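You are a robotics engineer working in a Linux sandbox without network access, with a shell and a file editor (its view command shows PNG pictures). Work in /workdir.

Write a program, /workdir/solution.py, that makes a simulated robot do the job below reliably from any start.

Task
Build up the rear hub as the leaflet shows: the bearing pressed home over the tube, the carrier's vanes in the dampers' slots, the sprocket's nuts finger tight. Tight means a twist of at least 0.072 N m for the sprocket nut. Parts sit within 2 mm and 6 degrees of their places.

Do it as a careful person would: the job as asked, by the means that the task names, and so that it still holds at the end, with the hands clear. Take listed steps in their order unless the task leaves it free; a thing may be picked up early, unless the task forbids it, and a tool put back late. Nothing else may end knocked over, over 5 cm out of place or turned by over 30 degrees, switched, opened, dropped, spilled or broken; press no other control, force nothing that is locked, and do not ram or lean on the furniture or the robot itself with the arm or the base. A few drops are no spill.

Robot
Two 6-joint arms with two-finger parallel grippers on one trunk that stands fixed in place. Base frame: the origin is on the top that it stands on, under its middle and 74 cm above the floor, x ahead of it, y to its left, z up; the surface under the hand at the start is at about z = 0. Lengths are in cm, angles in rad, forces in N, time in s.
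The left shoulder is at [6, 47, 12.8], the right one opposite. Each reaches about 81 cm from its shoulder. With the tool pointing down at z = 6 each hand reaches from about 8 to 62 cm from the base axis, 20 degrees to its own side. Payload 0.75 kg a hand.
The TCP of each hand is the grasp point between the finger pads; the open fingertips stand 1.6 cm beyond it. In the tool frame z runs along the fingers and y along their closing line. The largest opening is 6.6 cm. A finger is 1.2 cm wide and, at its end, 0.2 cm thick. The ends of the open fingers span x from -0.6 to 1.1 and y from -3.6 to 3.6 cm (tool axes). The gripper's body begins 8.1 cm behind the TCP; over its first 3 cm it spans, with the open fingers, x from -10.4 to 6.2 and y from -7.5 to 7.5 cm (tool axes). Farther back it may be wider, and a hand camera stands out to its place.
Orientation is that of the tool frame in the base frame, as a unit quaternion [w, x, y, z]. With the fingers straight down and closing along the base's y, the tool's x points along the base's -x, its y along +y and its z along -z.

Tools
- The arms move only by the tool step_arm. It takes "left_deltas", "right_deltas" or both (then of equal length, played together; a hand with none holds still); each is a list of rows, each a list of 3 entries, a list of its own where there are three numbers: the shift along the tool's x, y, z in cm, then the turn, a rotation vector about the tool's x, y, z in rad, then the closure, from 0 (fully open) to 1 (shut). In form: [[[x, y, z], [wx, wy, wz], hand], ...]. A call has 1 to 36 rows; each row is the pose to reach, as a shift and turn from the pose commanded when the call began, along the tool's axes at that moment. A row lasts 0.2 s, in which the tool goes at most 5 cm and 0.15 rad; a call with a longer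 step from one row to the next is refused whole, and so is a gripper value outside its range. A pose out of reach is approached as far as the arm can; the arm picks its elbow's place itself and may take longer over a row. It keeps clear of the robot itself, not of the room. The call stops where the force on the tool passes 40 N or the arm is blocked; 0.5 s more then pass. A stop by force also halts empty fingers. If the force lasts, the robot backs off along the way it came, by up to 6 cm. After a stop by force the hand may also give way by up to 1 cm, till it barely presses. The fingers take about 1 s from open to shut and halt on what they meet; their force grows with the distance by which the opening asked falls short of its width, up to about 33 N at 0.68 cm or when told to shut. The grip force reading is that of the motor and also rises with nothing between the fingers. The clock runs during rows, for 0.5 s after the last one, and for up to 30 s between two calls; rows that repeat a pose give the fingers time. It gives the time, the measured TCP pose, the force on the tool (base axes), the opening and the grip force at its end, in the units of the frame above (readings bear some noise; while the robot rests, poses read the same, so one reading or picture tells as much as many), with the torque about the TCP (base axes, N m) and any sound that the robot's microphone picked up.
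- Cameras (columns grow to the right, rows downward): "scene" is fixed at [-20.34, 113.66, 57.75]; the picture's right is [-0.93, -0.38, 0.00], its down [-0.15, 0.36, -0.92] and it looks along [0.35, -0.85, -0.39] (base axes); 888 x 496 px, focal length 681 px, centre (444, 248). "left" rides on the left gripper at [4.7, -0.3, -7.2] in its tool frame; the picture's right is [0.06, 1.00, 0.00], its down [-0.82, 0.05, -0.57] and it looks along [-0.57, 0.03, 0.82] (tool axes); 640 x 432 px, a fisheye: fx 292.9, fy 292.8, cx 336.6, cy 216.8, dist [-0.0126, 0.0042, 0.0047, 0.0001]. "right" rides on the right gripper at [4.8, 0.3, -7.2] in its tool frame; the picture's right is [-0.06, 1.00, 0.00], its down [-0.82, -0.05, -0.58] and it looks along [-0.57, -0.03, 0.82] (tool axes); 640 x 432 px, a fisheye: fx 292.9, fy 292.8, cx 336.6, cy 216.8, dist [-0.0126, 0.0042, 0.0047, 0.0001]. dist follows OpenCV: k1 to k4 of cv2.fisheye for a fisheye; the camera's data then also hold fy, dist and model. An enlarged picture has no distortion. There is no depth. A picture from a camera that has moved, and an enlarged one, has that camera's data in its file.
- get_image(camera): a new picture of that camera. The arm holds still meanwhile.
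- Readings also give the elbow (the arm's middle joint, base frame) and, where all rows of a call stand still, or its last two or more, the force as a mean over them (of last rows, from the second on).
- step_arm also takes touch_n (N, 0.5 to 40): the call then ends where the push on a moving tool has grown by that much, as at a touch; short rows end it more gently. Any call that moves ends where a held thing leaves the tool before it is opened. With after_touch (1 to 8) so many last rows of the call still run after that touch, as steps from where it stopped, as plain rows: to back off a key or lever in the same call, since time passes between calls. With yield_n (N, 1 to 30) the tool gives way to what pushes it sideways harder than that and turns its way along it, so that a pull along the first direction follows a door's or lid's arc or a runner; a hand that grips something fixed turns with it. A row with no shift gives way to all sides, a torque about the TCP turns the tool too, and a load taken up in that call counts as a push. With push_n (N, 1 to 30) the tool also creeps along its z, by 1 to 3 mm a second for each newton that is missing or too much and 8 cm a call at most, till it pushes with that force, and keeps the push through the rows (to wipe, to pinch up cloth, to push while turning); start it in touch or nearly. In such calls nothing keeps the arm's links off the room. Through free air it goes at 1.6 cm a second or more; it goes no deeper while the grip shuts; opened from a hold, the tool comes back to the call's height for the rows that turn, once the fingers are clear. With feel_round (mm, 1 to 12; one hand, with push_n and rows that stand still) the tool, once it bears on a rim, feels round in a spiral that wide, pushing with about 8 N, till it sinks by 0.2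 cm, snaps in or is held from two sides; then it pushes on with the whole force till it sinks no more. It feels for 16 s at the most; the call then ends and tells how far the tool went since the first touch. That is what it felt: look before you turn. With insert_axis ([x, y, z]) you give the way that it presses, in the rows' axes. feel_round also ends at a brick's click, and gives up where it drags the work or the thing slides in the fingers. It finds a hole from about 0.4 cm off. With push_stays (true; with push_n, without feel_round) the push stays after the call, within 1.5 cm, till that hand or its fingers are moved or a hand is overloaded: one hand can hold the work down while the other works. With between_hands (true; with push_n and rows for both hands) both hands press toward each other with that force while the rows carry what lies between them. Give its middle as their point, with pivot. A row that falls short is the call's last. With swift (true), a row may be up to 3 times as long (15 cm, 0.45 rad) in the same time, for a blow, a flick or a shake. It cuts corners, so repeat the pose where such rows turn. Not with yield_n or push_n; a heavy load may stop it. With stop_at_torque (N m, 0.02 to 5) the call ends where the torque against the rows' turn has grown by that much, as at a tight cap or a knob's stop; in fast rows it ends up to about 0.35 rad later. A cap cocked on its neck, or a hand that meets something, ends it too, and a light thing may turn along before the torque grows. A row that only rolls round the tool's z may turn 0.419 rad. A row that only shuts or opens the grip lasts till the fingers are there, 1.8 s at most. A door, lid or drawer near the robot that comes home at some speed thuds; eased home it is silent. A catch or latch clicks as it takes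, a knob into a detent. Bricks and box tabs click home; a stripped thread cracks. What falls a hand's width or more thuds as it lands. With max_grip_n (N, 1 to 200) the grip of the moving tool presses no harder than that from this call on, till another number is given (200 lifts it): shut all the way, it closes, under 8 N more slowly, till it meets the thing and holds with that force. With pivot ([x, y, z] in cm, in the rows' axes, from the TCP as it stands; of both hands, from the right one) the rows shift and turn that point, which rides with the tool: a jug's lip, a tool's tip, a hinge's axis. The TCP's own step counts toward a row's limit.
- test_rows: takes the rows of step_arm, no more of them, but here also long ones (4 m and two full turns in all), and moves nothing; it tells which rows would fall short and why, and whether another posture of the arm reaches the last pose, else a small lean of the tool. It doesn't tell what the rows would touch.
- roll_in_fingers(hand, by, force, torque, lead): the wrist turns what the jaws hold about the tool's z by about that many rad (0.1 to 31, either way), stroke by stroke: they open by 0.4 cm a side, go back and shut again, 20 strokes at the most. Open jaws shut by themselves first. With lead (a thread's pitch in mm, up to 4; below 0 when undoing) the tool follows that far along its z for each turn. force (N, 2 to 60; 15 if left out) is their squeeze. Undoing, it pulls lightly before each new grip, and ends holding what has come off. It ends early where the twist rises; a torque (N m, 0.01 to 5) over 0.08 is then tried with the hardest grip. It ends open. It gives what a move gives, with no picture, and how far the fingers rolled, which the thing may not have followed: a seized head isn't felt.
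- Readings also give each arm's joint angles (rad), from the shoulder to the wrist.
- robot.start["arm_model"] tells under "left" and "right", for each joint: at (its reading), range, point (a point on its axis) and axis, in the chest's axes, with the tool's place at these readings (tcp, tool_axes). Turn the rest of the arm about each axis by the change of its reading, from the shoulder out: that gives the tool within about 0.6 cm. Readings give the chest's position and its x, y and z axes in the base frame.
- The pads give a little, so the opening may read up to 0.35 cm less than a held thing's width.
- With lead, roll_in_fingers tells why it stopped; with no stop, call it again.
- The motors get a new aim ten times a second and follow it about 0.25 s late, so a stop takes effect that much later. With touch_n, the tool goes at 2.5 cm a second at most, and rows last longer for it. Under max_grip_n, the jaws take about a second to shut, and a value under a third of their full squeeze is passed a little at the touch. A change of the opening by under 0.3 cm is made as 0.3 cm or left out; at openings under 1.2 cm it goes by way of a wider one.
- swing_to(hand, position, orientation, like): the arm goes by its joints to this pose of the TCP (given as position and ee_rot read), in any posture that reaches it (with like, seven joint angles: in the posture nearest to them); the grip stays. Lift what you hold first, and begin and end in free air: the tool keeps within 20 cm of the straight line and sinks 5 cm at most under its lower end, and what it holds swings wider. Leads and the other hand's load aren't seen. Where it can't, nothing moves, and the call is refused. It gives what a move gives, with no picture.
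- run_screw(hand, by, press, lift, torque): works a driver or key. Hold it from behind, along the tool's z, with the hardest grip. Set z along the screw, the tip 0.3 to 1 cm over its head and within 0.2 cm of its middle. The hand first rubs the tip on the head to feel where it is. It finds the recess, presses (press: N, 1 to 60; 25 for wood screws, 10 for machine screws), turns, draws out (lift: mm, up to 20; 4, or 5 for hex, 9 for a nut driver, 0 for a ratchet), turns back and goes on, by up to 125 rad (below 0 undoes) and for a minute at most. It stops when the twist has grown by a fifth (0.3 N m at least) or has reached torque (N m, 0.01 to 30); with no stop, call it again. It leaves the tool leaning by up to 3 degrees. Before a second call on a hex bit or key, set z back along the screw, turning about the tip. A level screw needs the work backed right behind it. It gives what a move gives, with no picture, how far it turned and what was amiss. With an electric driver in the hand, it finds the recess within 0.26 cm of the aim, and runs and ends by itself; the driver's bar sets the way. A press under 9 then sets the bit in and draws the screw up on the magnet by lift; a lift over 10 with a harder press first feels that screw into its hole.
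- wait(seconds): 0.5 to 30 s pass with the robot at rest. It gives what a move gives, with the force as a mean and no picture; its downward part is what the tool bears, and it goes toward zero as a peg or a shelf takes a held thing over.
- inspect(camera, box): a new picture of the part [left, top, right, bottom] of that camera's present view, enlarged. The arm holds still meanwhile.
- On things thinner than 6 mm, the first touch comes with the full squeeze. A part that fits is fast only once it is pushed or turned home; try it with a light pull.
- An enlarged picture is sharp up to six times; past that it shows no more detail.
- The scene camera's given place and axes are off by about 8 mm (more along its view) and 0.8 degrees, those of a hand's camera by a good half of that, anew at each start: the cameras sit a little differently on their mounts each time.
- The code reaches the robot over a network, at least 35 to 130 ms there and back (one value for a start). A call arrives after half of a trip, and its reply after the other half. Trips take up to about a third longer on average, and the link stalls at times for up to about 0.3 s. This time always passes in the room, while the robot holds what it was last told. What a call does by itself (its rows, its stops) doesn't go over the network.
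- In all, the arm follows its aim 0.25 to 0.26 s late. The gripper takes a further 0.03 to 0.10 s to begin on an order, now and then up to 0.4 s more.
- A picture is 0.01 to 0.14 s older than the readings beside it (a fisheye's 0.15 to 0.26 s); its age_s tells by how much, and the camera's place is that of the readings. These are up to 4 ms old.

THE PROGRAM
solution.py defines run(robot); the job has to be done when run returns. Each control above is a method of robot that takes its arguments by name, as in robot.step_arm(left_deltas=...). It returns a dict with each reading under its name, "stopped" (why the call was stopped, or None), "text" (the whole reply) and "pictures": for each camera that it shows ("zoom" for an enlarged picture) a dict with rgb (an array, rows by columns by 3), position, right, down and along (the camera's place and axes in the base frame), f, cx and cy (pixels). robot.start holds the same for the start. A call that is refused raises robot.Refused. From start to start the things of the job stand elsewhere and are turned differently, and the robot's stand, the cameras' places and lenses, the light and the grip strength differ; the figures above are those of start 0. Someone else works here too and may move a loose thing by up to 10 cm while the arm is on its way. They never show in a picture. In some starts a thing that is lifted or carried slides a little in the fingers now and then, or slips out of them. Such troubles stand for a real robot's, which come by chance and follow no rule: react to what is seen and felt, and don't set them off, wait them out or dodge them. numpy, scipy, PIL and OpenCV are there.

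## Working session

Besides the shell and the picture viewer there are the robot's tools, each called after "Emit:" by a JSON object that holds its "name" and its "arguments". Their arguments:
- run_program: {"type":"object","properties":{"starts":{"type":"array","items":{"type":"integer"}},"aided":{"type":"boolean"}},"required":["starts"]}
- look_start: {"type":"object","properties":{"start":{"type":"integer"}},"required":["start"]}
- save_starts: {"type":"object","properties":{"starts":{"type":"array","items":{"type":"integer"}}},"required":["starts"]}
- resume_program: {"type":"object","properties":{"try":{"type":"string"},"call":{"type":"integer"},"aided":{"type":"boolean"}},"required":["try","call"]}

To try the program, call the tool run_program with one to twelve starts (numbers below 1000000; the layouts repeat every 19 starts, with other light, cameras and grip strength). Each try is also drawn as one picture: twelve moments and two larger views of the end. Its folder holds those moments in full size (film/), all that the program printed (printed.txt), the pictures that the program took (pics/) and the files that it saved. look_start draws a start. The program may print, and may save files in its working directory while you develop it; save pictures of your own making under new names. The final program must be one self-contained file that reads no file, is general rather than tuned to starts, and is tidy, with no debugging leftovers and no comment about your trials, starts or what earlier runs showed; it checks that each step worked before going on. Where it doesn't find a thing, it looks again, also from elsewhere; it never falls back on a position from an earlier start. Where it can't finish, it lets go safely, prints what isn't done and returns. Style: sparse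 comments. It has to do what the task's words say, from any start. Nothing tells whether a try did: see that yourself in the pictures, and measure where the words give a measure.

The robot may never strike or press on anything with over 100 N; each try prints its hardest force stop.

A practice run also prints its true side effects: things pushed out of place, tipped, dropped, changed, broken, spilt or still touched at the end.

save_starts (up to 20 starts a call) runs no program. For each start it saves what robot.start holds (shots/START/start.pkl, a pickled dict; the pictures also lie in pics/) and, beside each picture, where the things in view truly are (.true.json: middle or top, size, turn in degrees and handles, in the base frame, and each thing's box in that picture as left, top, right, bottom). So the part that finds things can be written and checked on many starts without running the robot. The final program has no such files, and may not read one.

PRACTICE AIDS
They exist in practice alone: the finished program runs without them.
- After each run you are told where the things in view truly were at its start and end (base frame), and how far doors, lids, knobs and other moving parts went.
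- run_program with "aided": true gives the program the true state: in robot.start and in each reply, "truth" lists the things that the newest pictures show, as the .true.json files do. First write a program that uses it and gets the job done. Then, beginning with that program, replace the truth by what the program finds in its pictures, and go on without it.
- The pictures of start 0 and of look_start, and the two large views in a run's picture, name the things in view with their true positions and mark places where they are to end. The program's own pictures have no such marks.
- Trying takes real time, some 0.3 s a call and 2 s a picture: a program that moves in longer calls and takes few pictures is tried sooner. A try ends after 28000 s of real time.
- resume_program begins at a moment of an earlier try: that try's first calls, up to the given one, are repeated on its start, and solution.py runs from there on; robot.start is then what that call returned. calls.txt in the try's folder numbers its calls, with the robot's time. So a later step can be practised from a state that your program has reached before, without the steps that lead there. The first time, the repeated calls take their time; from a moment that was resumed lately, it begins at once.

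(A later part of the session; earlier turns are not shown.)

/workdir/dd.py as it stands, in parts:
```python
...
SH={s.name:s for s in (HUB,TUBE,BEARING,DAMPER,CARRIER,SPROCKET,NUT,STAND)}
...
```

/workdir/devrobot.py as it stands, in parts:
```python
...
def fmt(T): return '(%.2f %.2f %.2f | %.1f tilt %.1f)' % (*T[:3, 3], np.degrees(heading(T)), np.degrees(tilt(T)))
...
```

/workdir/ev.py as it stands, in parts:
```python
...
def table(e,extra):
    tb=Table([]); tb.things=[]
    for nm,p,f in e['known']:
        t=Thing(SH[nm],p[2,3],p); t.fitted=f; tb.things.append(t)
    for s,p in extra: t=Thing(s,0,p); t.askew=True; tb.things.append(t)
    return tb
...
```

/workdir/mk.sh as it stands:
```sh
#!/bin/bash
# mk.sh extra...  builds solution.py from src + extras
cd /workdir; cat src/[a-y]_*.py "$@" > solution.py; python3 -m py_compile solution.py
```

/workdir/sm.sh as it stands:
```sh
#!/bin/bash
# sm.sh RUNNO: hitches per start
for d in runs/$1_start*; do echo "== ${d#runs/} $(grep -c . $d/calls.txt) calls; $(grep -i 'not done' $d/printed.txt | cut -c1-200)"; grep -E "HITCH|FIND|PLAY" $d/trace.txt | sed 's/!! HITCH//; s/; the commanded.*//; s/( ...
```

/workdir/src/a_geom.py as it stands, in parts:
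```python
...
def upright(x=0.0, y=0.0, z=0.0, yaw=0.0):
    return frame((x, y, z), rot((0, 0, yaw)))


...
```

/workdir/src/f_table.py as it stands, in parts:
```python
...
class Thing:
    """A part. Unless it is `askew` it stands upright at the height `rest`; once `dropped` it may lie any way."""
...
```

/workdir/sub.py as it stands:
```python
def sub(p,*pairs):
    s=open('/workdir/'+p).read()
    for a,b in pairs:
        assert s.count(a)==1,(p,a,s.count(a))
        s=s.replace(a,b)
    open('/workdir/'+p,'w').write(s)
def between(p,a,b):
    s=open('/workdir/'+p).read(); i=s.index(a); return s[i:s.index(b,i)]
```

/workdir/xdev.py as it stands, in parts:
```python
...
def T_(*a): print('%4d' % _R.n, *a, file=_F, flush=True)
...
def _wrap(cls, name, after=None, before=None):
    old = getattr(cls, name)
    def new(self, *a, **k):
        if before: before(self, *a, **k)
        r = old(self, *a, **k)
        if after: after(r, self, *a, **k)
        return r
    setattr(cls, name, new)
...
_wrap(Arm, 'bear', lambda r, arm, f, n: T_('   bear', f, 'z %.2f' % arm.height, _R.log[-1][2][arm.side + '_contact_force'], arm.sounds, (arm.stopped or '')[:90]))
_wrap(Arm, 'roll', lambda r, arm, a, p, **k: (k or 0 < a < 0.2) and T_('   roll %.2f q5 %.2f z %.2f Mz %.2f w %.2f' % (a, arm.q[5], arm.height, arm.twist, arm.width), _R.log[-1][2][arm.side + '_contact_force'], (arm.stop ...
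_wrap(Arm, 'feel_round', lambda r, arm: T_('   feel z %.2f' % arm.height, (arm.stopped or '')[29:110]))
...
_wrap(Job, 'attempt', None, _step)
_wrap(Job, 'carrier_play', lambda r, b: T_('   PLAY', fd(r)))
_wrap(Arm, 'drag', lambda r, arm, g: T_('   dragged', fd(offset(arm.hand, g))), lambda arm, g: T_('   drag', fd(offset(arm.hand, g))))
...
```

```bash
cd /workdir && cat dd.py && sed -n '/def cases/,/def aspects/p' vt.py && cat pl.py | head -40
```

```text
from dev import *
SH={s.name:s for s in (HUB,TUBE,BEARING,DAMPER,CARRIER,SPROCKET,NUT,STAND)}
def mkview(d):
    v=View(dict(rgb=d['rgb'],f=d['f'][0],fy=d['f'][1],cx=d['centre'][0]+.5,cy=d['centre'][1]+.5,position=d['pose'][:3,3],right=d['pose'][:3,0],down=d['pose'][:3,1],along=d['pose'][:3,2]))
    v.free=np.unpackbits(d['free']).reshape(640,640); v.load=None; v.truth=d['truth']; return v
def drops(n): return pickle.load(open('runs/029_start%d/drops.pkl'%n,'rb'))
def rect(v,T,z,half,px=50):
    s=(np.arange(int(2*half*px))+.5)/px-half
    P=np.stack(np.broadcast_arrays(s[None,:],-s[:,None],z),-1)
    uv=v.pixels(put(inv(v.pose)@T,P)).astype(np.float32)
    im=cv2.remap(v.rgb[:,:,::-1],uv,None,cv2.INTER_CUBIC).copy()
    for k in range(-int(half),int(half)+1):
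        c=int((k+half)*px); cv2.line(im,(c,0),(c,8),(0,0,255),1); cv2.line(im,(0,c),(8,c),(0,0,255),1)
        for j in range(-int(half),int(half)+1): cv2.circle(im,(c,int((j+half)*px)),1,(255,0,0),-1)
    return im
def cases(names=None):
    for n in (240,241,242,243,244,245,246,248,250,257):
        G=pickle.load(open('gt%d.pkl'%n,'rb')); D=None
        for k,res in enumerate(G):
            t=[r for r in res if r.get('target')==k]
            if not t or t[0]['score']<0.5 or names and t[0]['shape'] not in names: continue
            t=t[0]; D=D or drops(n); e=D[k]; s=SH[t['shape']]
            tb=table(e,[(SH[r['shape']],r['pose']) for r in res if r is not t and r['score']>0.5])
            p=e['drop'][:2,3]; mid=put(t['pose'],s.middle)
            if norm(mid[:2]-p)>11: continue
            yield n,k,s,e,tb,t['pose'],p
def angle(s,A,B):
    """attitude distance modulo symmetry, A may be a stack"""
    D=A[...,:3,:3].swapaxes(-1,-2)@B[:3,:3]
    if not s.fold: c=D[...,2,2]; return np.arccos(np.clip(abs(c) if s.reversible else c,-1,1))
    return np.min([np.arccos(np.clip((np.einsum('...ij,ji->...',D,rot((0,0,2*PI*i/s.fold)))-1)/2,-1,1)) for i in range(s.fold)],0)
def aspects(s):
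from ev import *
def bench(n):
    st=pickle.load(open('runs/029_start%d/log.pkl'%n,'rb'))[0][2]
    st['pictures']={c:dict(p,rgb=np.zeros((432,640,3),np.uint8)) for c,p in st['pictures'].items()}
    class R: start=st; Refused=Exception
    return Job(R)
def run(i):
    n,k,s,e,tb,T,p=CASES[i]; b=bench(n); b.things=tb.things; b.hub=tb.things[0]; b.leaflet=e['leaflet']
    b.carrier=next((t for t in b.things if t.shape is CARRIER),Thing(CARRIER)); b.sprocket=next(t for t in b.things if t.shape is SPROCKET)
    if s is CARRIER: b.things=[t for t in b.things if t.shape is not CARRIER]
    b.things=[t for t in b.things if not t.askew or k==0]
    th=Thing(s,0,T); b.things.append(th); b.note_find(th,T); t=time.time()
    head='%s %d:%d t%.0f z%.1f'%(s.name[:4],n,k,np.degrees(tilt(th.pose)),th.middle[2])
    if not th.askew: return head+(' fitted' if th.fitted else ' upright')
    spots=cache(lambda thing,arm: b.free_spots(arm,thing,None)[:40:12])
    way=b.plan([th],lambda thing,arm,grip: b.best_rest(arm,s,grip,spots(thing,arm))[0])
    if not way: return head+' NO WAY %.0fs'%(time.time()-t)
    _,arm,g,P=way; c,H=b.best_rest(arm,s,g,spots(th,arm)); R=H@inv(g.pose)
    return head+' %s w%.2f/%.1f gcost %.1f eff %.1f handtilt %.0f -> %.0f residual %.0f  %.0fs'%(arm.side,g.width,g.opening,g.cost,b.effort(arm,P@g.pose,g.opening),np.degrees(tilt(P@g.pose)),np.degrees(tilt(H)),np.degrees(tilt(R)),time.time()-t)
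if __name__=='__main__':
    import multiprocessing as mp
    t=time.time(); print([(s.name,len(all_round_grips(s))) for s in (TUBE,BEARING,DAMPER,CARRIER,SPROCKET,NUT)],time.time()-t)
    CASES=list(cases(sys.argv[1:]))
    print('\n'.join(sorted(mp.Pool(2).map(run,range(len(CASES)),1))))
```

```bash
cd /workdir && python3 - <<'E'
from sub import sub
sub('ev.py',("t=Thing(SH[nm],p[2,3],p); t.fitted=f","p=upright(*p[:3,3]) if nm=='stand' else p; t=Thing(SH[nm],p[2,3],p); t.fitted=f"),
("'\\n'.join(sorted(mp.Pool(2).map(run,range(len(CASES)),1))))","'\\n'.join(sorted(mp.Pool(2).map(run,range(len(CASES)),1))))"))
E
timeout 570 python3 ev.py > /tmp/ev.txt 2>&1; grep -c OK /tmp/ev.txt; grep BAD /tmp/ev.txt; tail -3 /tmp/ev.txt
```

```text
50
damp 240:5 BAD good -9.00 x0 bad 0.17(1.2cm 42deg) far -9.00 t30 12s
nut 246:4 BAD good -9.00 x0 bad 0.25(0.1cm 174deg) far -9.00 t91 7s
tube 246:0 OK  good 0.51 x1 bad -9.00(0.0cm 0deg) far -9.00 t63 4s
tube 250:0 OK  good 0.33 x1 bad -9.00(0.0cm 0deg) far -9.00 t2 4s
tube 257:0 OK  good 0.44 x1 bad -9.00(0.0cm 0deg) far -9.00 t63 4s
```

```bash
cd /workdir && cat x11.py x12.py; grep -n "nut" runs/034_start234/trace.txt | grep -E "GRASP|FIND|LOOK|stock" | cut -c1-150
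```

```text
# ---- dataset of drops (dev only)
def _collect(robot):
    job = Job(robot); job.attempt(job.survey, robot.Refused)
    seed = int(abs(robot.start['left_position'][0] * 100 + robot.start['right_position'][1] * 1000 + robot.start['left_joint angles'][1] * 1e4)); rng = np.random.default_rng(seed)
    stage = int(abs(robot.start['pictures']['scene']['position'][0] * 100)) % 4
    job.attempt(job.settle_hub, robot.Refused)
    fits = [[], [DAMPER] * 2, [DAMPER] * 4 + [CARRIER], [DAMPER, DAMPER, CARRIER, SPROCKET]][stage]
    drops = [[(TUBE, 4), (DAMPER, 5), (BEARING, 5), (DAMPER, 8), (NUT, 16), (DAMPER, 9), (CARRIER, 9)],
             [(DAMPER, 4), (TUBE, 16), (DAMPER, 7), (NUT, 16), (BEARING, 8), (CARRIER, 6)],
             [(NUT, 16), (TUBE, 16), (NUT, 16), (SPROCKET, 6)],
             [(NUT, 5), (NUT, 5), (NUT, 6), (DAMPER, 9), (DAMPER, 9), (NUT, 4)]][stage]
    for s in fits: job.attempt(lambda: job.insert(s), robot.Refused)
    out = []
    for shape, r in drops:
        try:
            job.failures = 0
            ts = [t for t in job.loose(shape) if t.known]
            way = ts and job.plan(ts, lambda arm, grip: 0.1 * arm.span(job.hub.pose))
            if not way: continue
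            thing, arm = way[:2]; job.pick(*way)
            xy = job.hub.xy + polar(r * rng.uniform(0.5, 1.1), arm.bearing(job.hub.pose) + PI + rng.uniform(-1.5, 1.5))
            H = leaning(rng.uniform(0, 0.3), rng.uniform(0, 6.3)) @ upright(yaw=arm.bearing(job.hub.pose))
            H = frame((*xy, job.crown.top + 2.5 + 0.3 * shape.radius) - (H @ arm.held)[:3, 3]) @ H
            job.travel(arm, H); thing.pose = arm.hand @ arm.held; arm.load = None; thing.known = False
            arm.jaws(arm.OPEN if shape is not SPROCKET else 2.2); arm.rise(4); arm.set_opening(arm.OPEN)
            point = np.r_[thing.xy, 4]; views = []
            for twist, leans in ((0, (0, .15, .3, .45)), (2.1, (0, .15, .3, .45)), (-2.1, (0, .15, .3, .45)), (0, (0.5, 0.4))):
                V = job.vantage(arm, point, 27, twist, leans)
                if V is not None:
                    job.travel(arm, V); v = arm.look(box=(166, 0, 506, 340)); v.arm = None
                    views.append(dict(rgb=v.rgb, f=v.f, centre=v.centre, pose=v.pose, free=np.packbits(v.free), truth=_R.last_truth))
            out.append(dict(shape=shape.name, drop=thing.pose, views=views, known=[(t.shape.name, t.pose, t.fitted) for t in job.standing()], leaflet=job.leaflet))
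            T_('DROP', shape.name, len(views), _true(shape, thing.pose)); _pk.dump(out, open('drops.pkl', 'wb'))
        except (Hitch, robot.Refused):
            job.failures = 1
            try: job.regroup(); [job.set_down(a) for a in job.arms if a.load]
            except Exception: pass
    print('stage', stage, len(out))
_run = _collect

def _exp(robot):
    job = resumed(robot, '031_start230', 14); rng = np.random.default_rng(2)
    move = job.carrier_play()
    for k in range(21):
        variant = k % 3
        want = np.r_[0, 0, rng.uniform(-.01, .01), polar(0.05, rng.uniform(0, 6.3)), 0] if norm(move[3:]) > .1 else np.r_[0, 0, rng.uniform(-.015, .015), polar(0.15, rng.uniform(0, 6.3)), 0]
        try:
            way = variant == 1 and job.plan([job.carrier], push=job.hub.pose[:3, :3] @ (move - want)[3:]) or job.plan([job.carrier]); _, arm, grip, _ = way
            goal = job.grasp(*way) @ inv(job.carrier.pose) @ job.hub.pose @ nudge(move - want)
            job.sight(arm, job.sprocket, 0.4); n = _R.n
            G = goal @ inv(job.hub.pose) @ arm.hand
            if variant == 2:
                arm.bear(-7, 3); arm.slack = arm.slack * 0
                for _ in range(3):
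                    arm.move(raised(G, 0.25), pace=0.5)
                    if apart(G, arm.hand) < 0.05: break
                f = arm.push; z = arm.height - G[2, 3]
                arm.move(G, pace=0.5); arm.jaws(grip.opening)
            else: f = z = 0; arm.drag(G, 0.05)
            n = _R.n - n
            arm.rise(4)
            new = job.carrier_play()
            print('var', variant, 'n', n, 'asked', (move - want)[2:5].round(2), 'err %.2f %.2f' % (norm((want - new)[3:]), 4.5 * abs((want - new)[2])), '%.1f %.2f' % (f, z)); move = new
        except Hitch as e: print(e)
_run = _exp
10:  72    stock 18 missing ['nut']
11:  90    stock 9 missing ['nut']
12: 109    stock 9 missing ['nut']
102: 308    stock 1 missing ['nut']
137: 394  GRASP nut left (10.18 20.11 0.00 | -3.8 tilt 0.0) span 27 cost 0.0 q5 0.2 w 1.20/2.8 tilt 0
171: 474  GRASP nut left (19.71 33.69 0.00 | 15.9 tilt 0.0) span 19 cost 0.0 q5 0.5 w 1.20/2.8 tilt 0
204: 548  GRASP nut right (10.97 -3.92 0.00 | 41.8 tilt 0.0) span 43 cost 0.6 q5 1.4 w 1.20/2.8 tilt 9
238: 623  LOOK FOR nut
240: 661  GRASP nut left (36.01 18.46 0.00 | 12.8 tilt 0.0) span 41 cost 1.2 q5 -2.7 w 1.20/2.8 tilt 17
```

```bash
cd /workdir && python3 - <<'E'
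from sub import sub
sub('xdev.py',("_wrap(Job, 'carrier_play'","_wrap(Job, 'press_peak', None, lambda b, t: T_(' PRESS PEAK', t.shape.name, fmt(t.pose)))\n_wrap(Job, 'carrier_play'"),
("(k or 0 < a < 0.2) and","('stop_at_torque' in k or 0 < a < 0.2) and"))
E
./mk.sh devrobot.py xdev.py
```

```text
(no output)
```

Emit:
{"name": "run_program", "arguments": {"starts": [231,238,240,242,243,235,236,237,239,246,229,233], "aided": true}}

```text
start 231: the program ran to its end; ended at 1157 s after 699 calls; force stops 0; side effects: none; picture: runs/035_start231/film.png
truly, at the start (base frame, cm): rear wheel hub middle [38.1, -6.7, 3.5], turned -86.0 degrees; distance tube middle [18.9, -40.2, 2.4], turned -139.0 degrees; rubber damper middle [21.2, -11.9, 1.2], turned 30.0 degrees; rubber damper middle [13.7, -27.3, 1.2], turned -137.0 degrees; rubber damper middle [32.2, -44.4, 1.2], turned 146.0 degrees; rubber damper middle [43.1, -42.5, 1.2], turned -24.0 degrees; sprocket carrier middle [32.2, -26.4, 2.3], turned -88.0 degrees; rear sprocket middle [34.5, 11.0, 2.5], turned -90.0 degrees; wheel bearing middle [20.4, 7.0, 0.6], turned -113.0 degrees; sprocket nut middle [44.0, 12.6, 0.5], turned 75.0 degrees; sprocket nut middle [18.7, -4.5, 0.5], turned 8.0 degrees; sprocket nut middle [14.1, -17.6, 0.5], turned 151.0 degrees; sprocket nut middle [36.5, 23.5, 0.5], turned -96.0 degrees; leaflet middle [57.5, -12.7, 13.3], turned -92.0 degrees
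truly, at the end (base frame, cm): rear wheel hub middle [20.4, -2.0, 3.5], turned -90.0 degrees; rubber damper middle [24.3, -2.0, 5.8], turned 0.0 degrees; rubber damper middle [16.5, -1.9, 5.8], turned 180.0 degrees; rubber damper middle [20.5, 2.0, 5.8], turned 90.0 degrees; sprocket carrier middle [20.4, -1.9, 7.7], turned -90.0 degrees; rear sprocket middle [20.4, -1.8, 8.0], turned -91.0 degrees; wheel bearing middle [20.4, -2.0, 6.5], turned -115.0 degrees; sprocket nut middle [17.2, -5.0, 8.8], turned 107.0 degrees; sprocket nut middle [23.6, 1.3, 8.8], turned 21.0 degrees; sprocket nut middle [23.6, -5.1, 8.8], turned -159.0 degrees; sprocket nut middle [17.3, 1.3, 8.8], turned -99.0 degrees
calls 699 hitches 1

start 238: the program ran to its end; ended at 1312 s after 801 calls; force stops 0; side effects: none; picture: runs/035_start238/film.png
truly, at the start (base frame, cm): rear wheel hub middle [13.7, 13.1, 3.5], turned 103.0 degrees; distance tube middle [34.7, -44.5, 2.4], turned 24.0 degrees; rubber damper middle [20.7, -5.0, 1.2], turned 152.0 degrees; rubber damper middle [8.9, -8.2, 1.2], turned -148.0 degrees; rubber damper middle [50.5, -38.1, 1.2], turned -7.0 degrees; rubber damper middle [20.6, -25.7, 1.2], turned -124.0 degrees; sprocket carrier middle [39.3, -23.9, 2.3], turned 5.0 degrees; rear sprocket middle [39.5, 16.0, 2.5], turned -90.0 degrees; wheel bearing middle [36.8, -36.1, 0.6], turned 48.0 degrees; sprocket nut middle [29.1, 22.2, 0.5], turned 35.0 degrees; sprocket nut middle [45.3, 0.3, 0.5], turned 111.0 degrees; sprocket nut middle [32.7, 1.6, 0.5], turned -99.0 degrees; sprocket nut middle [22.9, 25.4, 0.5], turned 100.0 degrees; leaflet middle [65.4, -15.5, 13.3], turned -90.0 degrees
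truly, at the end (base frame, cm): rear wheel hub middle [20.9, 0.2, 3.5], turned 116.0 degrees; rubber damper middle [24.4, 1.8, 5.8], turned 26.0 degrees; sprocket carrier middle [20.9, 0.1, 7.7], turned 25.0 degrees; rear sprocket middle [20.9, 0.1, 8.0], turned -155.0 degrees; sprocket nut middle [22.5, 4.3, 8.8], turned 16.0 degrees; sprocket nut middle [19.4, -4.2, 8.8], turned 36.0 degrees; sprocket nut middle [16.7, 1.6, 8.8], turned -161.0 degrees; sprocket nut middle [25.2, -1.5, 8.8], turned 77.0 degrees
calls 801 hitches 2

start 240: the program ran to its end; ended at 1122 s after 679 calls; force stops 0; side effects: none; picture: runs/035_start240/film.png
truly, at the start (base frame, cm): rear wheel hub middle [32.9, 3.6, 3.5], turned 92.0 degrees; distance tube middle [31.1, -33.2, 2.4], turned -149.0 degrees; rubber damper middle [45.7, -34.7, 1.2], turned 89.0 degrees; rubber damper middle [19.6, -13.0, 1.2], turned -8.0 degrees; rubber damper middle [21.0, -29.3, 1.2], turned -55.0 degrees; rubber damper middle [40.5, -40.8, 1.2], turned 89.0 degrees; sprocket carrier middle [31.9, -15.6, 2.3], turned -78.0 degrees; rear sprocket middle [34.5, 21.0, 2.5], turned -90.0 degrees; wheel bearing middle [20.3, 0.4, 0.6], turned 46.0 degrees; sprocket nut middle [15.7, 22.7, 0.5], turned -117.0 degrees; sprocket nut middle [14.8, 1.0, 0.5], turned 144.0 degrees; sprocket nut middle [34.6, 28.4, 0.5], turned 147.0 degrees; sprocket nut middle [21.9, 6.4, 0.5], turned -68.0 degrees; leaflet middle [57.5, -6.3, 13.3], turned -80.0 degrees
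truly, at the end (base frame, cm): rear wheel hub middle [23.6, -1.1, 3.5], turned 93.0 degrees; distance tube middle [23.5, -1.2, 3.4], turned -113.0 degrees; rubber damper middle [23.5, 2.7, 5.8], turned 93.0 degrees; rubber damper middle [27.5, -1.0, 5.8], turned 3.0 degrees; rubber damper middle [23.8, -5.0, 5.8], turned -88.0 degrees; rubber damper middle [19.8, -1.3, 5.8], turned -178.0 degrees; sprocket carrier middle [23.6, -1.1, 7.7], turned -88.0 degrees; rear sprocket middle [23.6, -1.0, 8.0], turned -178.0 degrees; wheel bearing middle [23.6, -1.1, 6.5], turned -129.0 degrees; sprocket nut middle [20.6, -4.4, 8.8], turned 95.0 degrees; sprocket nut middle [20.3, 2.0, 8.8], turned 142.0 degrees; sprocket nut middle [27.0, -4.1, 8.8], turned 144.0 degrees; sprocket nut middle [26.7, 2.3, 8.8], turned -93.0 degrees
calls 679 hitches 2

start 242: the program ran to its end; ended at 1164 s after 715 calls; force stops 0; side effects: none; picture: runs/035_start242/film.png
truly, at the start (base frame, cm): rear wheel hub middle [25.8, -7.9, 3.5], turned 112.0 degrees; distance tube middle [16.9, -21.1, 2.4], turned 180.0 degrees; rubber damper middle [24.0, -38.6, 1.2], turned -100.0 degrees; rubber damper middle [36.2, -39.9, 1.2], turned -42.0 degrees; rubber damper middle [20.6, -47.1, 1.2], turned 106.0 degrees; rubber damper middle [37.6, -59.9, 1.2], turned -14.0 degrees; sprocket carrier middle [34.2, -25.8, 2.3], turned 178.0 degrees; rear sprocket middle [34.5, 11.0, 2.5], turned -90.0 degrees; wheel bearing middle [5.5, -26.6, 0.6], turned -72.0 degrees; sprocket nut middle [22.8, 16.6, 0.5], turned 21.0 degrees; sprocket nut middle [18.8, 25.5, 0.5], turned -95.0 degrees; sprocket nut middle [39.4, -13.5, 0.5], turned 166.0 degrees; sprocket nut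 middle [40.2, -3.0, 0.5], turned -93.0 degrees; leaflet middle [54.4, -6.5, 13.3], turned -90.0 degrees
truly, at the end (base frame, cm): rear wheel hub middle [23.7, -1.9, 3.5], turned 111.0 degrees; distance tube middle [23.7, -2.0, 3.4], turned 169.0 degrees; rubber damper middle [25.0, -5.5, 5.8], turned -71.0 degrees; rubber damper middle [27.4, -0.6, 5.8], turned 20.0 degrees; sprocket carrier middle [23.7, -2.0, 7.7], turned -160.0 degrees; rear sprocket middle [23.7, -2.0, 8.0], turned -69.0 degrees; sprocket nut middle [19.6, -0.2, 8.8], turned 10.0 degrees; sprocket nut middle [25.6, 2.1, 8.8], turned -108.0 degrees; sprocket nut middle [21.8, -6.1, 8.8], turned 101.0 degrees; sprocket nut middle [27.8, -3.9, 8.8], turned 132.0 degrees
calls 715 hitches 3

start 243: the program ran to its end; ended at 1204 s after 720 calls; force stops 0; side effects: none; picture: runs/035_start243/film.png
truly, at the start (base frame, cm): rear wheel hub middle [34.0, 0.1, 3.5], turned 90.0 degrees; distance tube middle [26.3, 10.5, 2.4], turned -97.0 degrees; rubber damper middle [40.8, -31.4, 1.2], turned 115.0 degrees; rubber damper middle [17.8, -31.9, 1.2], turned 69.0 degrees; rubber damper middle [11.7, -13.9, 1.2], turned 96.0 degrees; rubber damper middle [38.1, -41.0, 1.2], turned -53.0 degrees; sprocket carrier middle [40.0, -18.4, 2.3], turned 83.0 degrees; rear sprocket middle [39.5, 21.0, 2.5], turned -90.0 degrees; wheel bearing middle [48.4, -5.9, 0.6], turned 140.0 degrees; sprocket nut middle [23.1, 27.7, 0.5], turned -107.0 degrees; sprocket nut middle [18.3, 9.3, 0.5], turned 147.0 degrees; sprocket nut middle [22.7, -0.6, 0.5], turned -95.0 degrees; sprocket nut middle [47.1, 1.9, 0.5], turned 151.0 degrees; leaflet middle [67.4, 5.9, 13.3], turned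 -91.0 degrees
truly, at the end (base frame, cm): rear wheel hub middle [26.1, -1.9, 3.5], turned 91.0 degrees; distance tube middle [26.2, -2.0, 3.4], turned -102.0 degrees; rubber damper middle [22.2, -2.0, 5.8], turned -179.0 degrees; rubber damper middle [26.0, 1.9, 5.8], turned 91.0 degrees; rubber damper middle [30.0, -1.8, 5.8], turned 2.0 degrees; sprocket carrier middle [26.0, -1.9, 7.7], turned 91.0 degrees; rear sprocket middle [26.0, -1.9, 8.0], turned -179.0 degrees; sprocket nut middle [22.8, 1.2, 8.8], turned -173.0 degrees; sprocket nut middle [22.9, -5.2, 8.8], turned 144.0 degrees; sprocket nut middle [29.2, 1.3, 8.8], turned -157.0 degrees; sprocket nut middle [29.3, -5.1, 8.8], turned 83.0 degrees
calls 720 hitches 2

start 235: the program ran to its end; ended at 1125 s after 683 calls; force stops 0; side effects: none; picture: runs/035_start235/film.png
truly, at the start (base frame, cm): rear wheel hub middle [31.5, 12.1, 3.5], turned -71.0 degrees; distance tube middle [7.2, 12.3, 2.4], turned -3.0 degrees; rubber damper middle [14.4, -18.0, 1.2], turned -50.0 degrees; rubber damper middle [50.5, -15.1, 1.2], turned 37.0 degrees; rubber damper middle [56.8, -26.0, 1.2], turned 18.0 degrees; rubber damper middle [18.1, -36.9, 1.2], turned -89.0 degrees; sprocket carrier middle [32.3, -10.5, 2.3], turned -88.0 degrees; rear sprocket middle [34.5, 31.0, 2.5], turned -90.0 degrees; wheel bearing middle [6.6, 7.2, 0.6], turned 117.0 degrees; sprocket nut middle [27.8, 42.8, 0.5], turned 68.0 degrees; sprocket nut middle [17.3, 11.0, 0.5], turned 19.0 degrees; sprocket nut middle [10.6, 28.4, 0.5], turned 24.0 degrees; leaflet middle [57.0, 19.0, 13.3], turned -89.0 degrees
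truly, at the end (base frame, cm): rear wheel hub middle [20.1, -0.7, 3.5], turned -70.0 degrees; sprocket carrier middle [20.0, -0.8, 7.7], turned -70.0 degrees; rear sprocket middle [20.0, -0.8, 8.0], turned -160.0 degrees; sprocket nut middle [16.0, 1.1, 8.8], turned -45.0 degrees; sprocket nut middle [21.9, 3.3, 8.8], turned -4.0 degrees; sprocket nut middle [18.1, -4.9, 8.8], turned 8.0 degrees; sprocket nut middle [24.1, -2.7, 8.8], turned 8.0 degrees; leaflet middle [57.0, 19.0, 13.3], turned -89.0 degrees
calls 683 hitches 2

start 236: the program ran to its end; ended at 1108 s after 682 calls; force stops 0; side effects: none; picture: runs/035_start236/film.png
truly, at the start (base frame, cm): rear wheel hub middle [33.0, -6.3, 3.5], turned -82.0 degrees; distance tube middle [21.2, 2.0, 2.4], turned -167.0 degrees; rubber damper middle [29.3, -32.6, 1.2], turned -91.0 degrees; rubber damper middle [23.2, -23.6, 1.2], turned 171.0 degrees; rubber damper middle [13.7, -33.1, 1.2], turned 68.0 degrees; rubber damper middle [38.8, -39.8, 1.2], turned 38.0 degrees; sprocket carrier middle [45.4, -25.4, 2.3], turned -109.0 degrees; rear sprocket middle [39.5, 16.0, 2.5], turned -90.0 degrees; wheel bearing middle [13.4, 0.2, 0.6], turned 23.0 degrees; sprocket nut middle [10.2, -9.2, 0.5], turned 97.0 degrees; sprocket nut middle [17.6, 14.7, 0.5], turned 24.0 degrees; sprocket nut middle [29.4, 12.0, 0.5], turned 153.0 degrees; sprocket nut middle [32.5, 26.6, 0.5], turned 32.0 degrees; leaflet middle [66.0, -6.4, 13.3], turned -89.0 degrees
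truly, at the end (base frame, cm): rear wheel hub middle [25.2, -0.5, 3.5], turned -84.0 degrees; distance tube middle [25.2, -0.5, 3.4], turned -134.0 degrees; rubber damper middle [25.6, -4.4, 5.8], turned -84.0 degrees; rubber damper middle [21.4, -0.9, 5.8], turned -174.0 degrees; rubber damper middle [29.1, -0.2, 5.8], turned 6.0 degrees; rubber damper middle [24.8, 3.3, 5.8], turned 96.0 degrees; sprocket carrier middle [25.2, -0.6, 7.7], turned -84.0 degrees; rear sprocket middle [25.2, -0.5, 8.0], turned -174.0 degrees; wheel bearing middle [25.2, -0.5, 6.5], turned -17.0 degrees; sprocket nut middle [28.7, -3.4, 8.8], turned 88.0 degrees; sprocket nut middle [28.0, 2.9, 8.8], turned 27.0 degrees; sprocket nut middle [22.3, -4.1, 8.8], turned 173.0 degrees; sprocket nut middle [21.7, 2.3, 8.8], turned -5.0 degrees
calls 682 hitches 0

start 237: the program ran to its end; ended at 1105 s after 666 calls; force stops 0; side effects: none; picture: runs/035_start237/film.png
truly, at the start (base frame, cm): rear wheel hub middle [30.5, -5.0, 3.5], turned -80.0 degrees; distance tube middle [23.4, -25.2, 2.4], turned 53.0 degrees; rubber damper middle [11.3, -25.2, 1.2], turned -97.0 degrees; rubber damper middle [41.7, -48.6, 1.2], turned 30.0 degrees; rubber damper middle [46.7, -0.8, 1.2], turned 32.0 degrees; rubber damper middle [25.1, -44.7, 1.2], turned -112.0 degrees; sprocket carrier middle [35.2, -26.0, 2.3], turned 45.0 degrees; rear sprocket middle [39.5, 16.0, 2.5], turned -90.0 degrees; wheel bearing middle [42.5, -40.6, 0.6], turned 166.0 degrees; sprocket nut middle [31.1, 30.3, 0.5], turned 79.0 degrees; sprocket nut middle [48.8, 20.2, 0.5], turned 105.0 degrees; sprocket nut middle [11.2, 19.5, 0.5], turned -33.0 degrees; sprocket nut middle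 [49.4, 6.2, 0.5], turned -89.0 degrees; leaflet middle [63.2, -5.5, 13.3], turned -95.0 degrees
truly, at the end (base frame, cm): rear wheel hub middle [23.0, -0.6, 3.5], turned -83.0 degrees; distance tube middle [22.9, -0.5, 3.4], turned 74.0 degrees; rubber damper middle [19.2, -1.1, 5.8], turned -173.0 degrees; rubber damper middle [22.5, 3.2, 5.8], turned 97.0 degrees; rubber damper middle [26.9, -0.2, 5.8], turned 7.0 degrees; sprocket carrier middle [23.0, -0.6, 7.7], turned 97.0 degrees; rear sprocket middle [22.9, -0.6, 8.0], turned -173.0 degrees; wheel bearing middle [23.0, -0.6, 6.5], turned -144.0 degrees; sprocket nut middle [25.7, 2.9, 8.8], turned 28.0 degrees; sprocket nut middle [20.2, -4.2, 8.8], turned -3.0 degrees; sprocket nut middle [19.4, 2.1, 8.8], turned -63.0 degrees; sprocket nut middle [26.5, -3.4, 8.8], turned -95.0 degrees
calls 666 hitches 0

start 239: the program ran to its end; ended at 1208 s after 707 calls; force stops 0; side effects: none; picture: runs/035_start239/film.png
truly, at the start (base frame, cm): rear wheel hub middle [30.0, -5.1, 3.5], turned -86.0 degrees; distance tube middle [38.5, -43.3, 2.4], turned 158.0 degrees; rubber damper middle [21.8, -19.2, 1.2], turned 24.0 degrees; rubber damper middle [21.5, -31.1, 1.2], turned -180.0 degrees; rubber damper middle [43.9, -7.6, 1.2], turned 159.0 degrees; rubber damper middle [22.5, -40.8, 1.2], turned -70.0 degrees; sprocket carrier middle [44.2, -23.7, 2.3], turned 36.0 degrees; rear sprocket middle [39.5, 16.0, 2.5], turned -90.0 degrees; wheel bearing middle [39.1, -37.7, 0.6], turned 180.0 degrees; sprocket nut middle [19.0, -0.6, 0.5], turned -120.0 degrees; sprocket nut middle [52.6, 5.4, 0.5], turned -4.0 degrees; sprocket nut middle [15.4, -0.5, 0.5], turned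 110.0 degrees; sprocket nut middle [27.6, 31.5, 0.5], turned 124.0 degrees; leaflet middle [66.3, -1.7, 13.3], turned -89.0 degrees
truly, at the end (base frame, cm): rear wheel hub middle [22.5, -0.8, 3.5], turned -86.0 degrees; distance tube middle [22.6, -0.8, 3.4], turned -135.0 degrees; rubber damper middle [22.8, -4.7, 5.8], turned -85.0 degrees; rubber damper middle [18.6, -1.1, 5.8], turned -176.0 degrees; rubber damper middle [22.3, 3.0, 5.8], turned 95.0 degrees; rubber damper middle [26.5, -0.5, 5.8], turned 5.0 degrees; sprocket carrier middle [22.6, -0.8, 7.7], turned 94.0 degrees; rear sprocket middle [22.6, -0.7, 8.0], turned -176.0 degrees; wheel bearing middle [22.5, -0.8, 6.5], turned -128.0 degrees; sprocket nut middle [19.1, 2.2, 8.8], turned 115.0 degrees; sprocket nut middle [19.6, -4.2, 8.8], turned -68.0 degrees; sprocket nut middle [26.0, -3.7, 8.8], turned 84.0 degrees; sprocket nut middle [25.5, 2.6, 8.8], turned 84.0 degrees
calls 707 hitches 0

start 246: the program ran to its end; ended at 1211 s after 742 calls; force stops 0; side effects: none; picture: runs/035_start246/film.png
truly, at the start (base frame, cm): rear wheel hub middle [40.1, -2.6, 3.5], turned -9.0 degrees; distance tube middle [33.2, -47.1, 2.4], turned -108.0 degrees; rubber damper middle [14.5, -12.7, 1.2], turned 136.0 degrees; rubber damper middle [24.7, -25.1, 1.2], turned -34.0 degrees; rubber damper middle [41.4, -37.0, 1.2], turned 85.0 degrees; rubber damper middle [24.8, -36.9, 1.2], turned 158.0 degrees; sprocket carrier middle [41.9, -20.2, 2.3], turned -6.0 degrees; rear sprocket middle [39.5, 16.0, 2.5], turned -90.0 degrees; wheel bearing middle [42.6, -53.1, 0.6], turned 18.0 degrees; sprocket nut middle [22.5, -3.5, 0.5], turned -87.0 degrees; sprocket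 nut middle [23.6, 4.1, 0.5], turned -121.0 degrees; sprocket nut middle [9.1, 10.2, 0.5], turned 53.0 degrees; sprocket nut middle [26.9, -2.7, 0.5], turned 166.0 degrees; leaflet middle [65.8, -7.4, 13.3], turned -86.0 degrees
truly, at the end (base frame, cm): rear wheel hub middle [23.8, -1.0, 3.5], turned -12.0 degrees; distance tube middle [23.8, -0.9, 3.4], turned -30.0 degrees; rubber damper middle [23.0, -4.6, 5.8], turned -102.0 degrees; rubber damper middle [27.6, -1.8, 5.8], turned -12.0 degrees; rubber damper middle [24.6, 2.8, 5.8], turned 78.0 degrees; rubber damper middle [19.9, -0.2, 5.8], turned 168.0 degrees; sprocket carrier middle [23.8, -1.0, 7.7], turned -12.0 degrees; rear sprocket middle [23.8, -1.0, 8.0], turned -102.0 degrees; wheel bearing middle [23.8, -1.0, 6.5], turned 94.0 degrees; sprocket nut middle [21.3, 2.7, 8.8], turned -78.0 degrees; sprocket nut middle [20.0, -3.5, 8.8], turned -126.0 degrees; sprocket nut middle [27.5, 1.4, 8.8], turned 9.0 degrees; sprocket nut middle [26.2, -4.8, 8.8], turned 159.0 degrees
calls 742 hitches 0

start 229: the program ran to its end; ended at 1214 s after 725 calls; force stops 0; side effects: none; picture: runs/035_start229/film.png
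truly, at the start (base frame, cm): rear wheel hub middle [29.2, 9.0, 3.5], turned -88.0 degrees; distance tube middle [15.8, 1.5, 2.4], turned -160.0 degrees; rubber damper middle [10.2, -20.0, 1.2], turned -155.0 degrees; rubber damper middle [7.1, -9.9, 1.2], turned 23.0 degrees; rubber damper middle [42.2, -19.3, 1.2], turned -36.0 degrees; rubber damper middle [35.6, -28.7, 1.2], turned -87.0 degrees; sprocket carrier middle [27.7, -12.7, 2.3], turned -77.0 degrees; rear sprocket middle [29.5, 26.0, 2.5], turned -90.0 degrees; wheel bearing middle [19.6, -34.3, 0.6], turned -117.0 degrees; sprocket nut middle [8.4, 32.2, 0.5], turned -35.0 degrees; sprocket nut middle [7.0, 5.1, 0.5], turned 94.0 degrees; sprocket nut middle [10.9, 8.5, 0.5], turned 78.0 degrees; sprocket nut middle [19.9, 36.7, 0.5], turned -11.0 degrees; leaflet middle [52.5, 7.6, 13.3], turned -89.0 degrees
truly, at the end (base frame, cm): rear wheel hub middle [20.0, 1.1, 3.5], turned -91.0 degrees; distance tube middle [20.0, 1.2, 3.4], turned -154.0 degrees; rubber damper middle [20.1, 5.0, 5.8], turned 88.0 degrees; rubber damper middle [19.9, -2.8, 5.8], turned -91.0 degrees; sprocket carrier middle [20.0, 1.1, 7.7], turned -91.0 degrees; rear sprocket middle [20.0, 1.1, 8.0], turned 179.0 degrees; sprocket nut middle [23.2, -2.2, 8.8], turned -39.0 degrees; sprocket nut middle [16.9, 4.3, 8.8], turned 157.0 degrees; sprocket nut middle [23.3, 4.2, 8.8], turned 84.0 degrees; sprocket nut middle [16.8, -2.0, 8.8], turned -73.0 degrees
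calls 725 hitches 2

start 233: the program ran to its end; ended at 1535 s after 996 calls; force stops 0; side effects: none; picture: runs/035_start233/film.png
truly, at the start (base frame, cm): rear wheel hub middle [42.1, 8.0, 3.5], turned -161.0 degrees; distance tube middle [21.5, -24.0, 2.4], turned 156.0 degrees; rubber damper middle [16.3, 2.7, 1.2], turned -168.0 degrees; rubber damper middle [37.4, -42.3, 1.2], turned -5.0 degrees; rubber damper middle [47.2, -35.5, 1.2], turned -52.0 degrees; rubber damper middle [49.2, -15.6, 1.2], turned -177.0 degrees; sprocket carrier middle [34.2, -12.4, 2.3], turned -57.0 degrees; rear sprocket middle [39.5, 26.0, 2.5], turned -90.0 degrees; wheel bearing middle [27.4, 16.5, 0.6], turned 37.0 degrees; sprocket nut middle [19.4, -13.0, 0.5], turned 132.0 degrees; sprocket nut middle [46.8, 27.9, 0.5], turned 0.0 degrees; sprocket nut middle [26.5, 6.7, 0.5], turned 64.0 degrees; sprocket nut middle [29.2, 39.2, 0.5], turned -6.0 degrees; leaflet middle [66.1, 8.1, 13.3], turned -91.0 degrees
truly, at the end (base frame, cm): rear wheel hub middle [22.8, -0.6, 3.5], turned -139.0 degrees; rubber damper middle [20.0, -3.1, 5.8], turned -139.0 degrees; rubber damper middle [25.8, 1.9, 5.8], turned 42.0 degrees; rubber damper middle [20.3, 2.4, 5.8], turned 131.0 degrees; sprocket carrier middle [22.9, -0.6, 7.7], turned -48.0 degrees; rear sprocket middle [22.9, -0.6, 8.0], turned -139.0 degrees; wheel bearing middle [22.8, -0.6, 6.5], turned 21.0 degrees; sprocket nut middle [22.6, -5.1, 8.8], turned 151.0 degrees; sprocket nut middle [27.4, -0.8, 8.8], turned 27.0 degrees; sprocket nut middle [18.4, -0.3, 8.8], turned 62.0 degrees; sprocket nut middle [23.2, 3.9, 8.8], turned -58.0 degrees
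calls 996 hitches 6
```

```bash
cd /workdir && rm -rf src_v5 && cp -r src src_v5 && ./sm.sh 035 14 | grep -v PLAY; grep -h -A12 "PRESS PEAK" runs/035_*/trace.txt | cut -c1-160
```

```text
== 035_start229 725 calls; 
 296 the damper is not where it was
 388 the nut slipped out of the fingers
 402 FIND nut (23.77 30.52 0.00 | 50.3 tilt 0.0)
== 035_start231 699 calls; 
 589 the nut slipped out of the fingers
 602 FIND nut (34.25 2.06 0.00 | -0.7 tilt 0.0)
== 035_start233 996 calls; 
 334 the damper is not in its seat
 346 FIND damper askew (24.53 2.66 5.58 | 44.4 tilt 13.0)
 439 the hand does not get to its place
 628 the nut slipped out of the fingers
 642 FIND nut (31.16 31.40 0.00 | -16.7 tilt 0.0)
 847 the hand does not get to its place
 919 the fingers have slipped off the nut
 940 stopped in row 3 (left hand): the held thing left the tool
== 035_start235 683 calls; 
 138 the bearing needs another grip
 440 stopped in row 3 (left hand): the held thing left the tool
== 035_start236 682 calls; 
== 035_start237 666 calls; 
== 035_start238 801 calls; 
 236 the damper is not in its seat
 248 FIND damper askew (17.70 -1.14 5.35 | -157.5 tilt 16.3)
 395 the damper is not in its seat
 407 FIND damper askew (17.85 -1.75 5.28 | -155.2 tilt 15.1)
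== 035_start239 707 calls; 
== 035_start240 679 calls; 
 117 the bearing is not where it was
 540 the nut cannot be put in from this grip
== 035_start242 715 calls; 
 125 the bearing slipped out of the fingers
 139 FIND bearing (8.17 -18.33 0.00 | 0.0 tilt 0.0)
 597 the nut sits badly in the fingers
 599 the nut sits badly in the fingers
== 035_start243 720 calls; 
 289 the damper is not in its seat
 301 FIND damper askew (25.43 -5.93 5.52 | -93.5 tilt 13.7)
 615 the nut is not where it was
== 035_start246 742 calls; 
```

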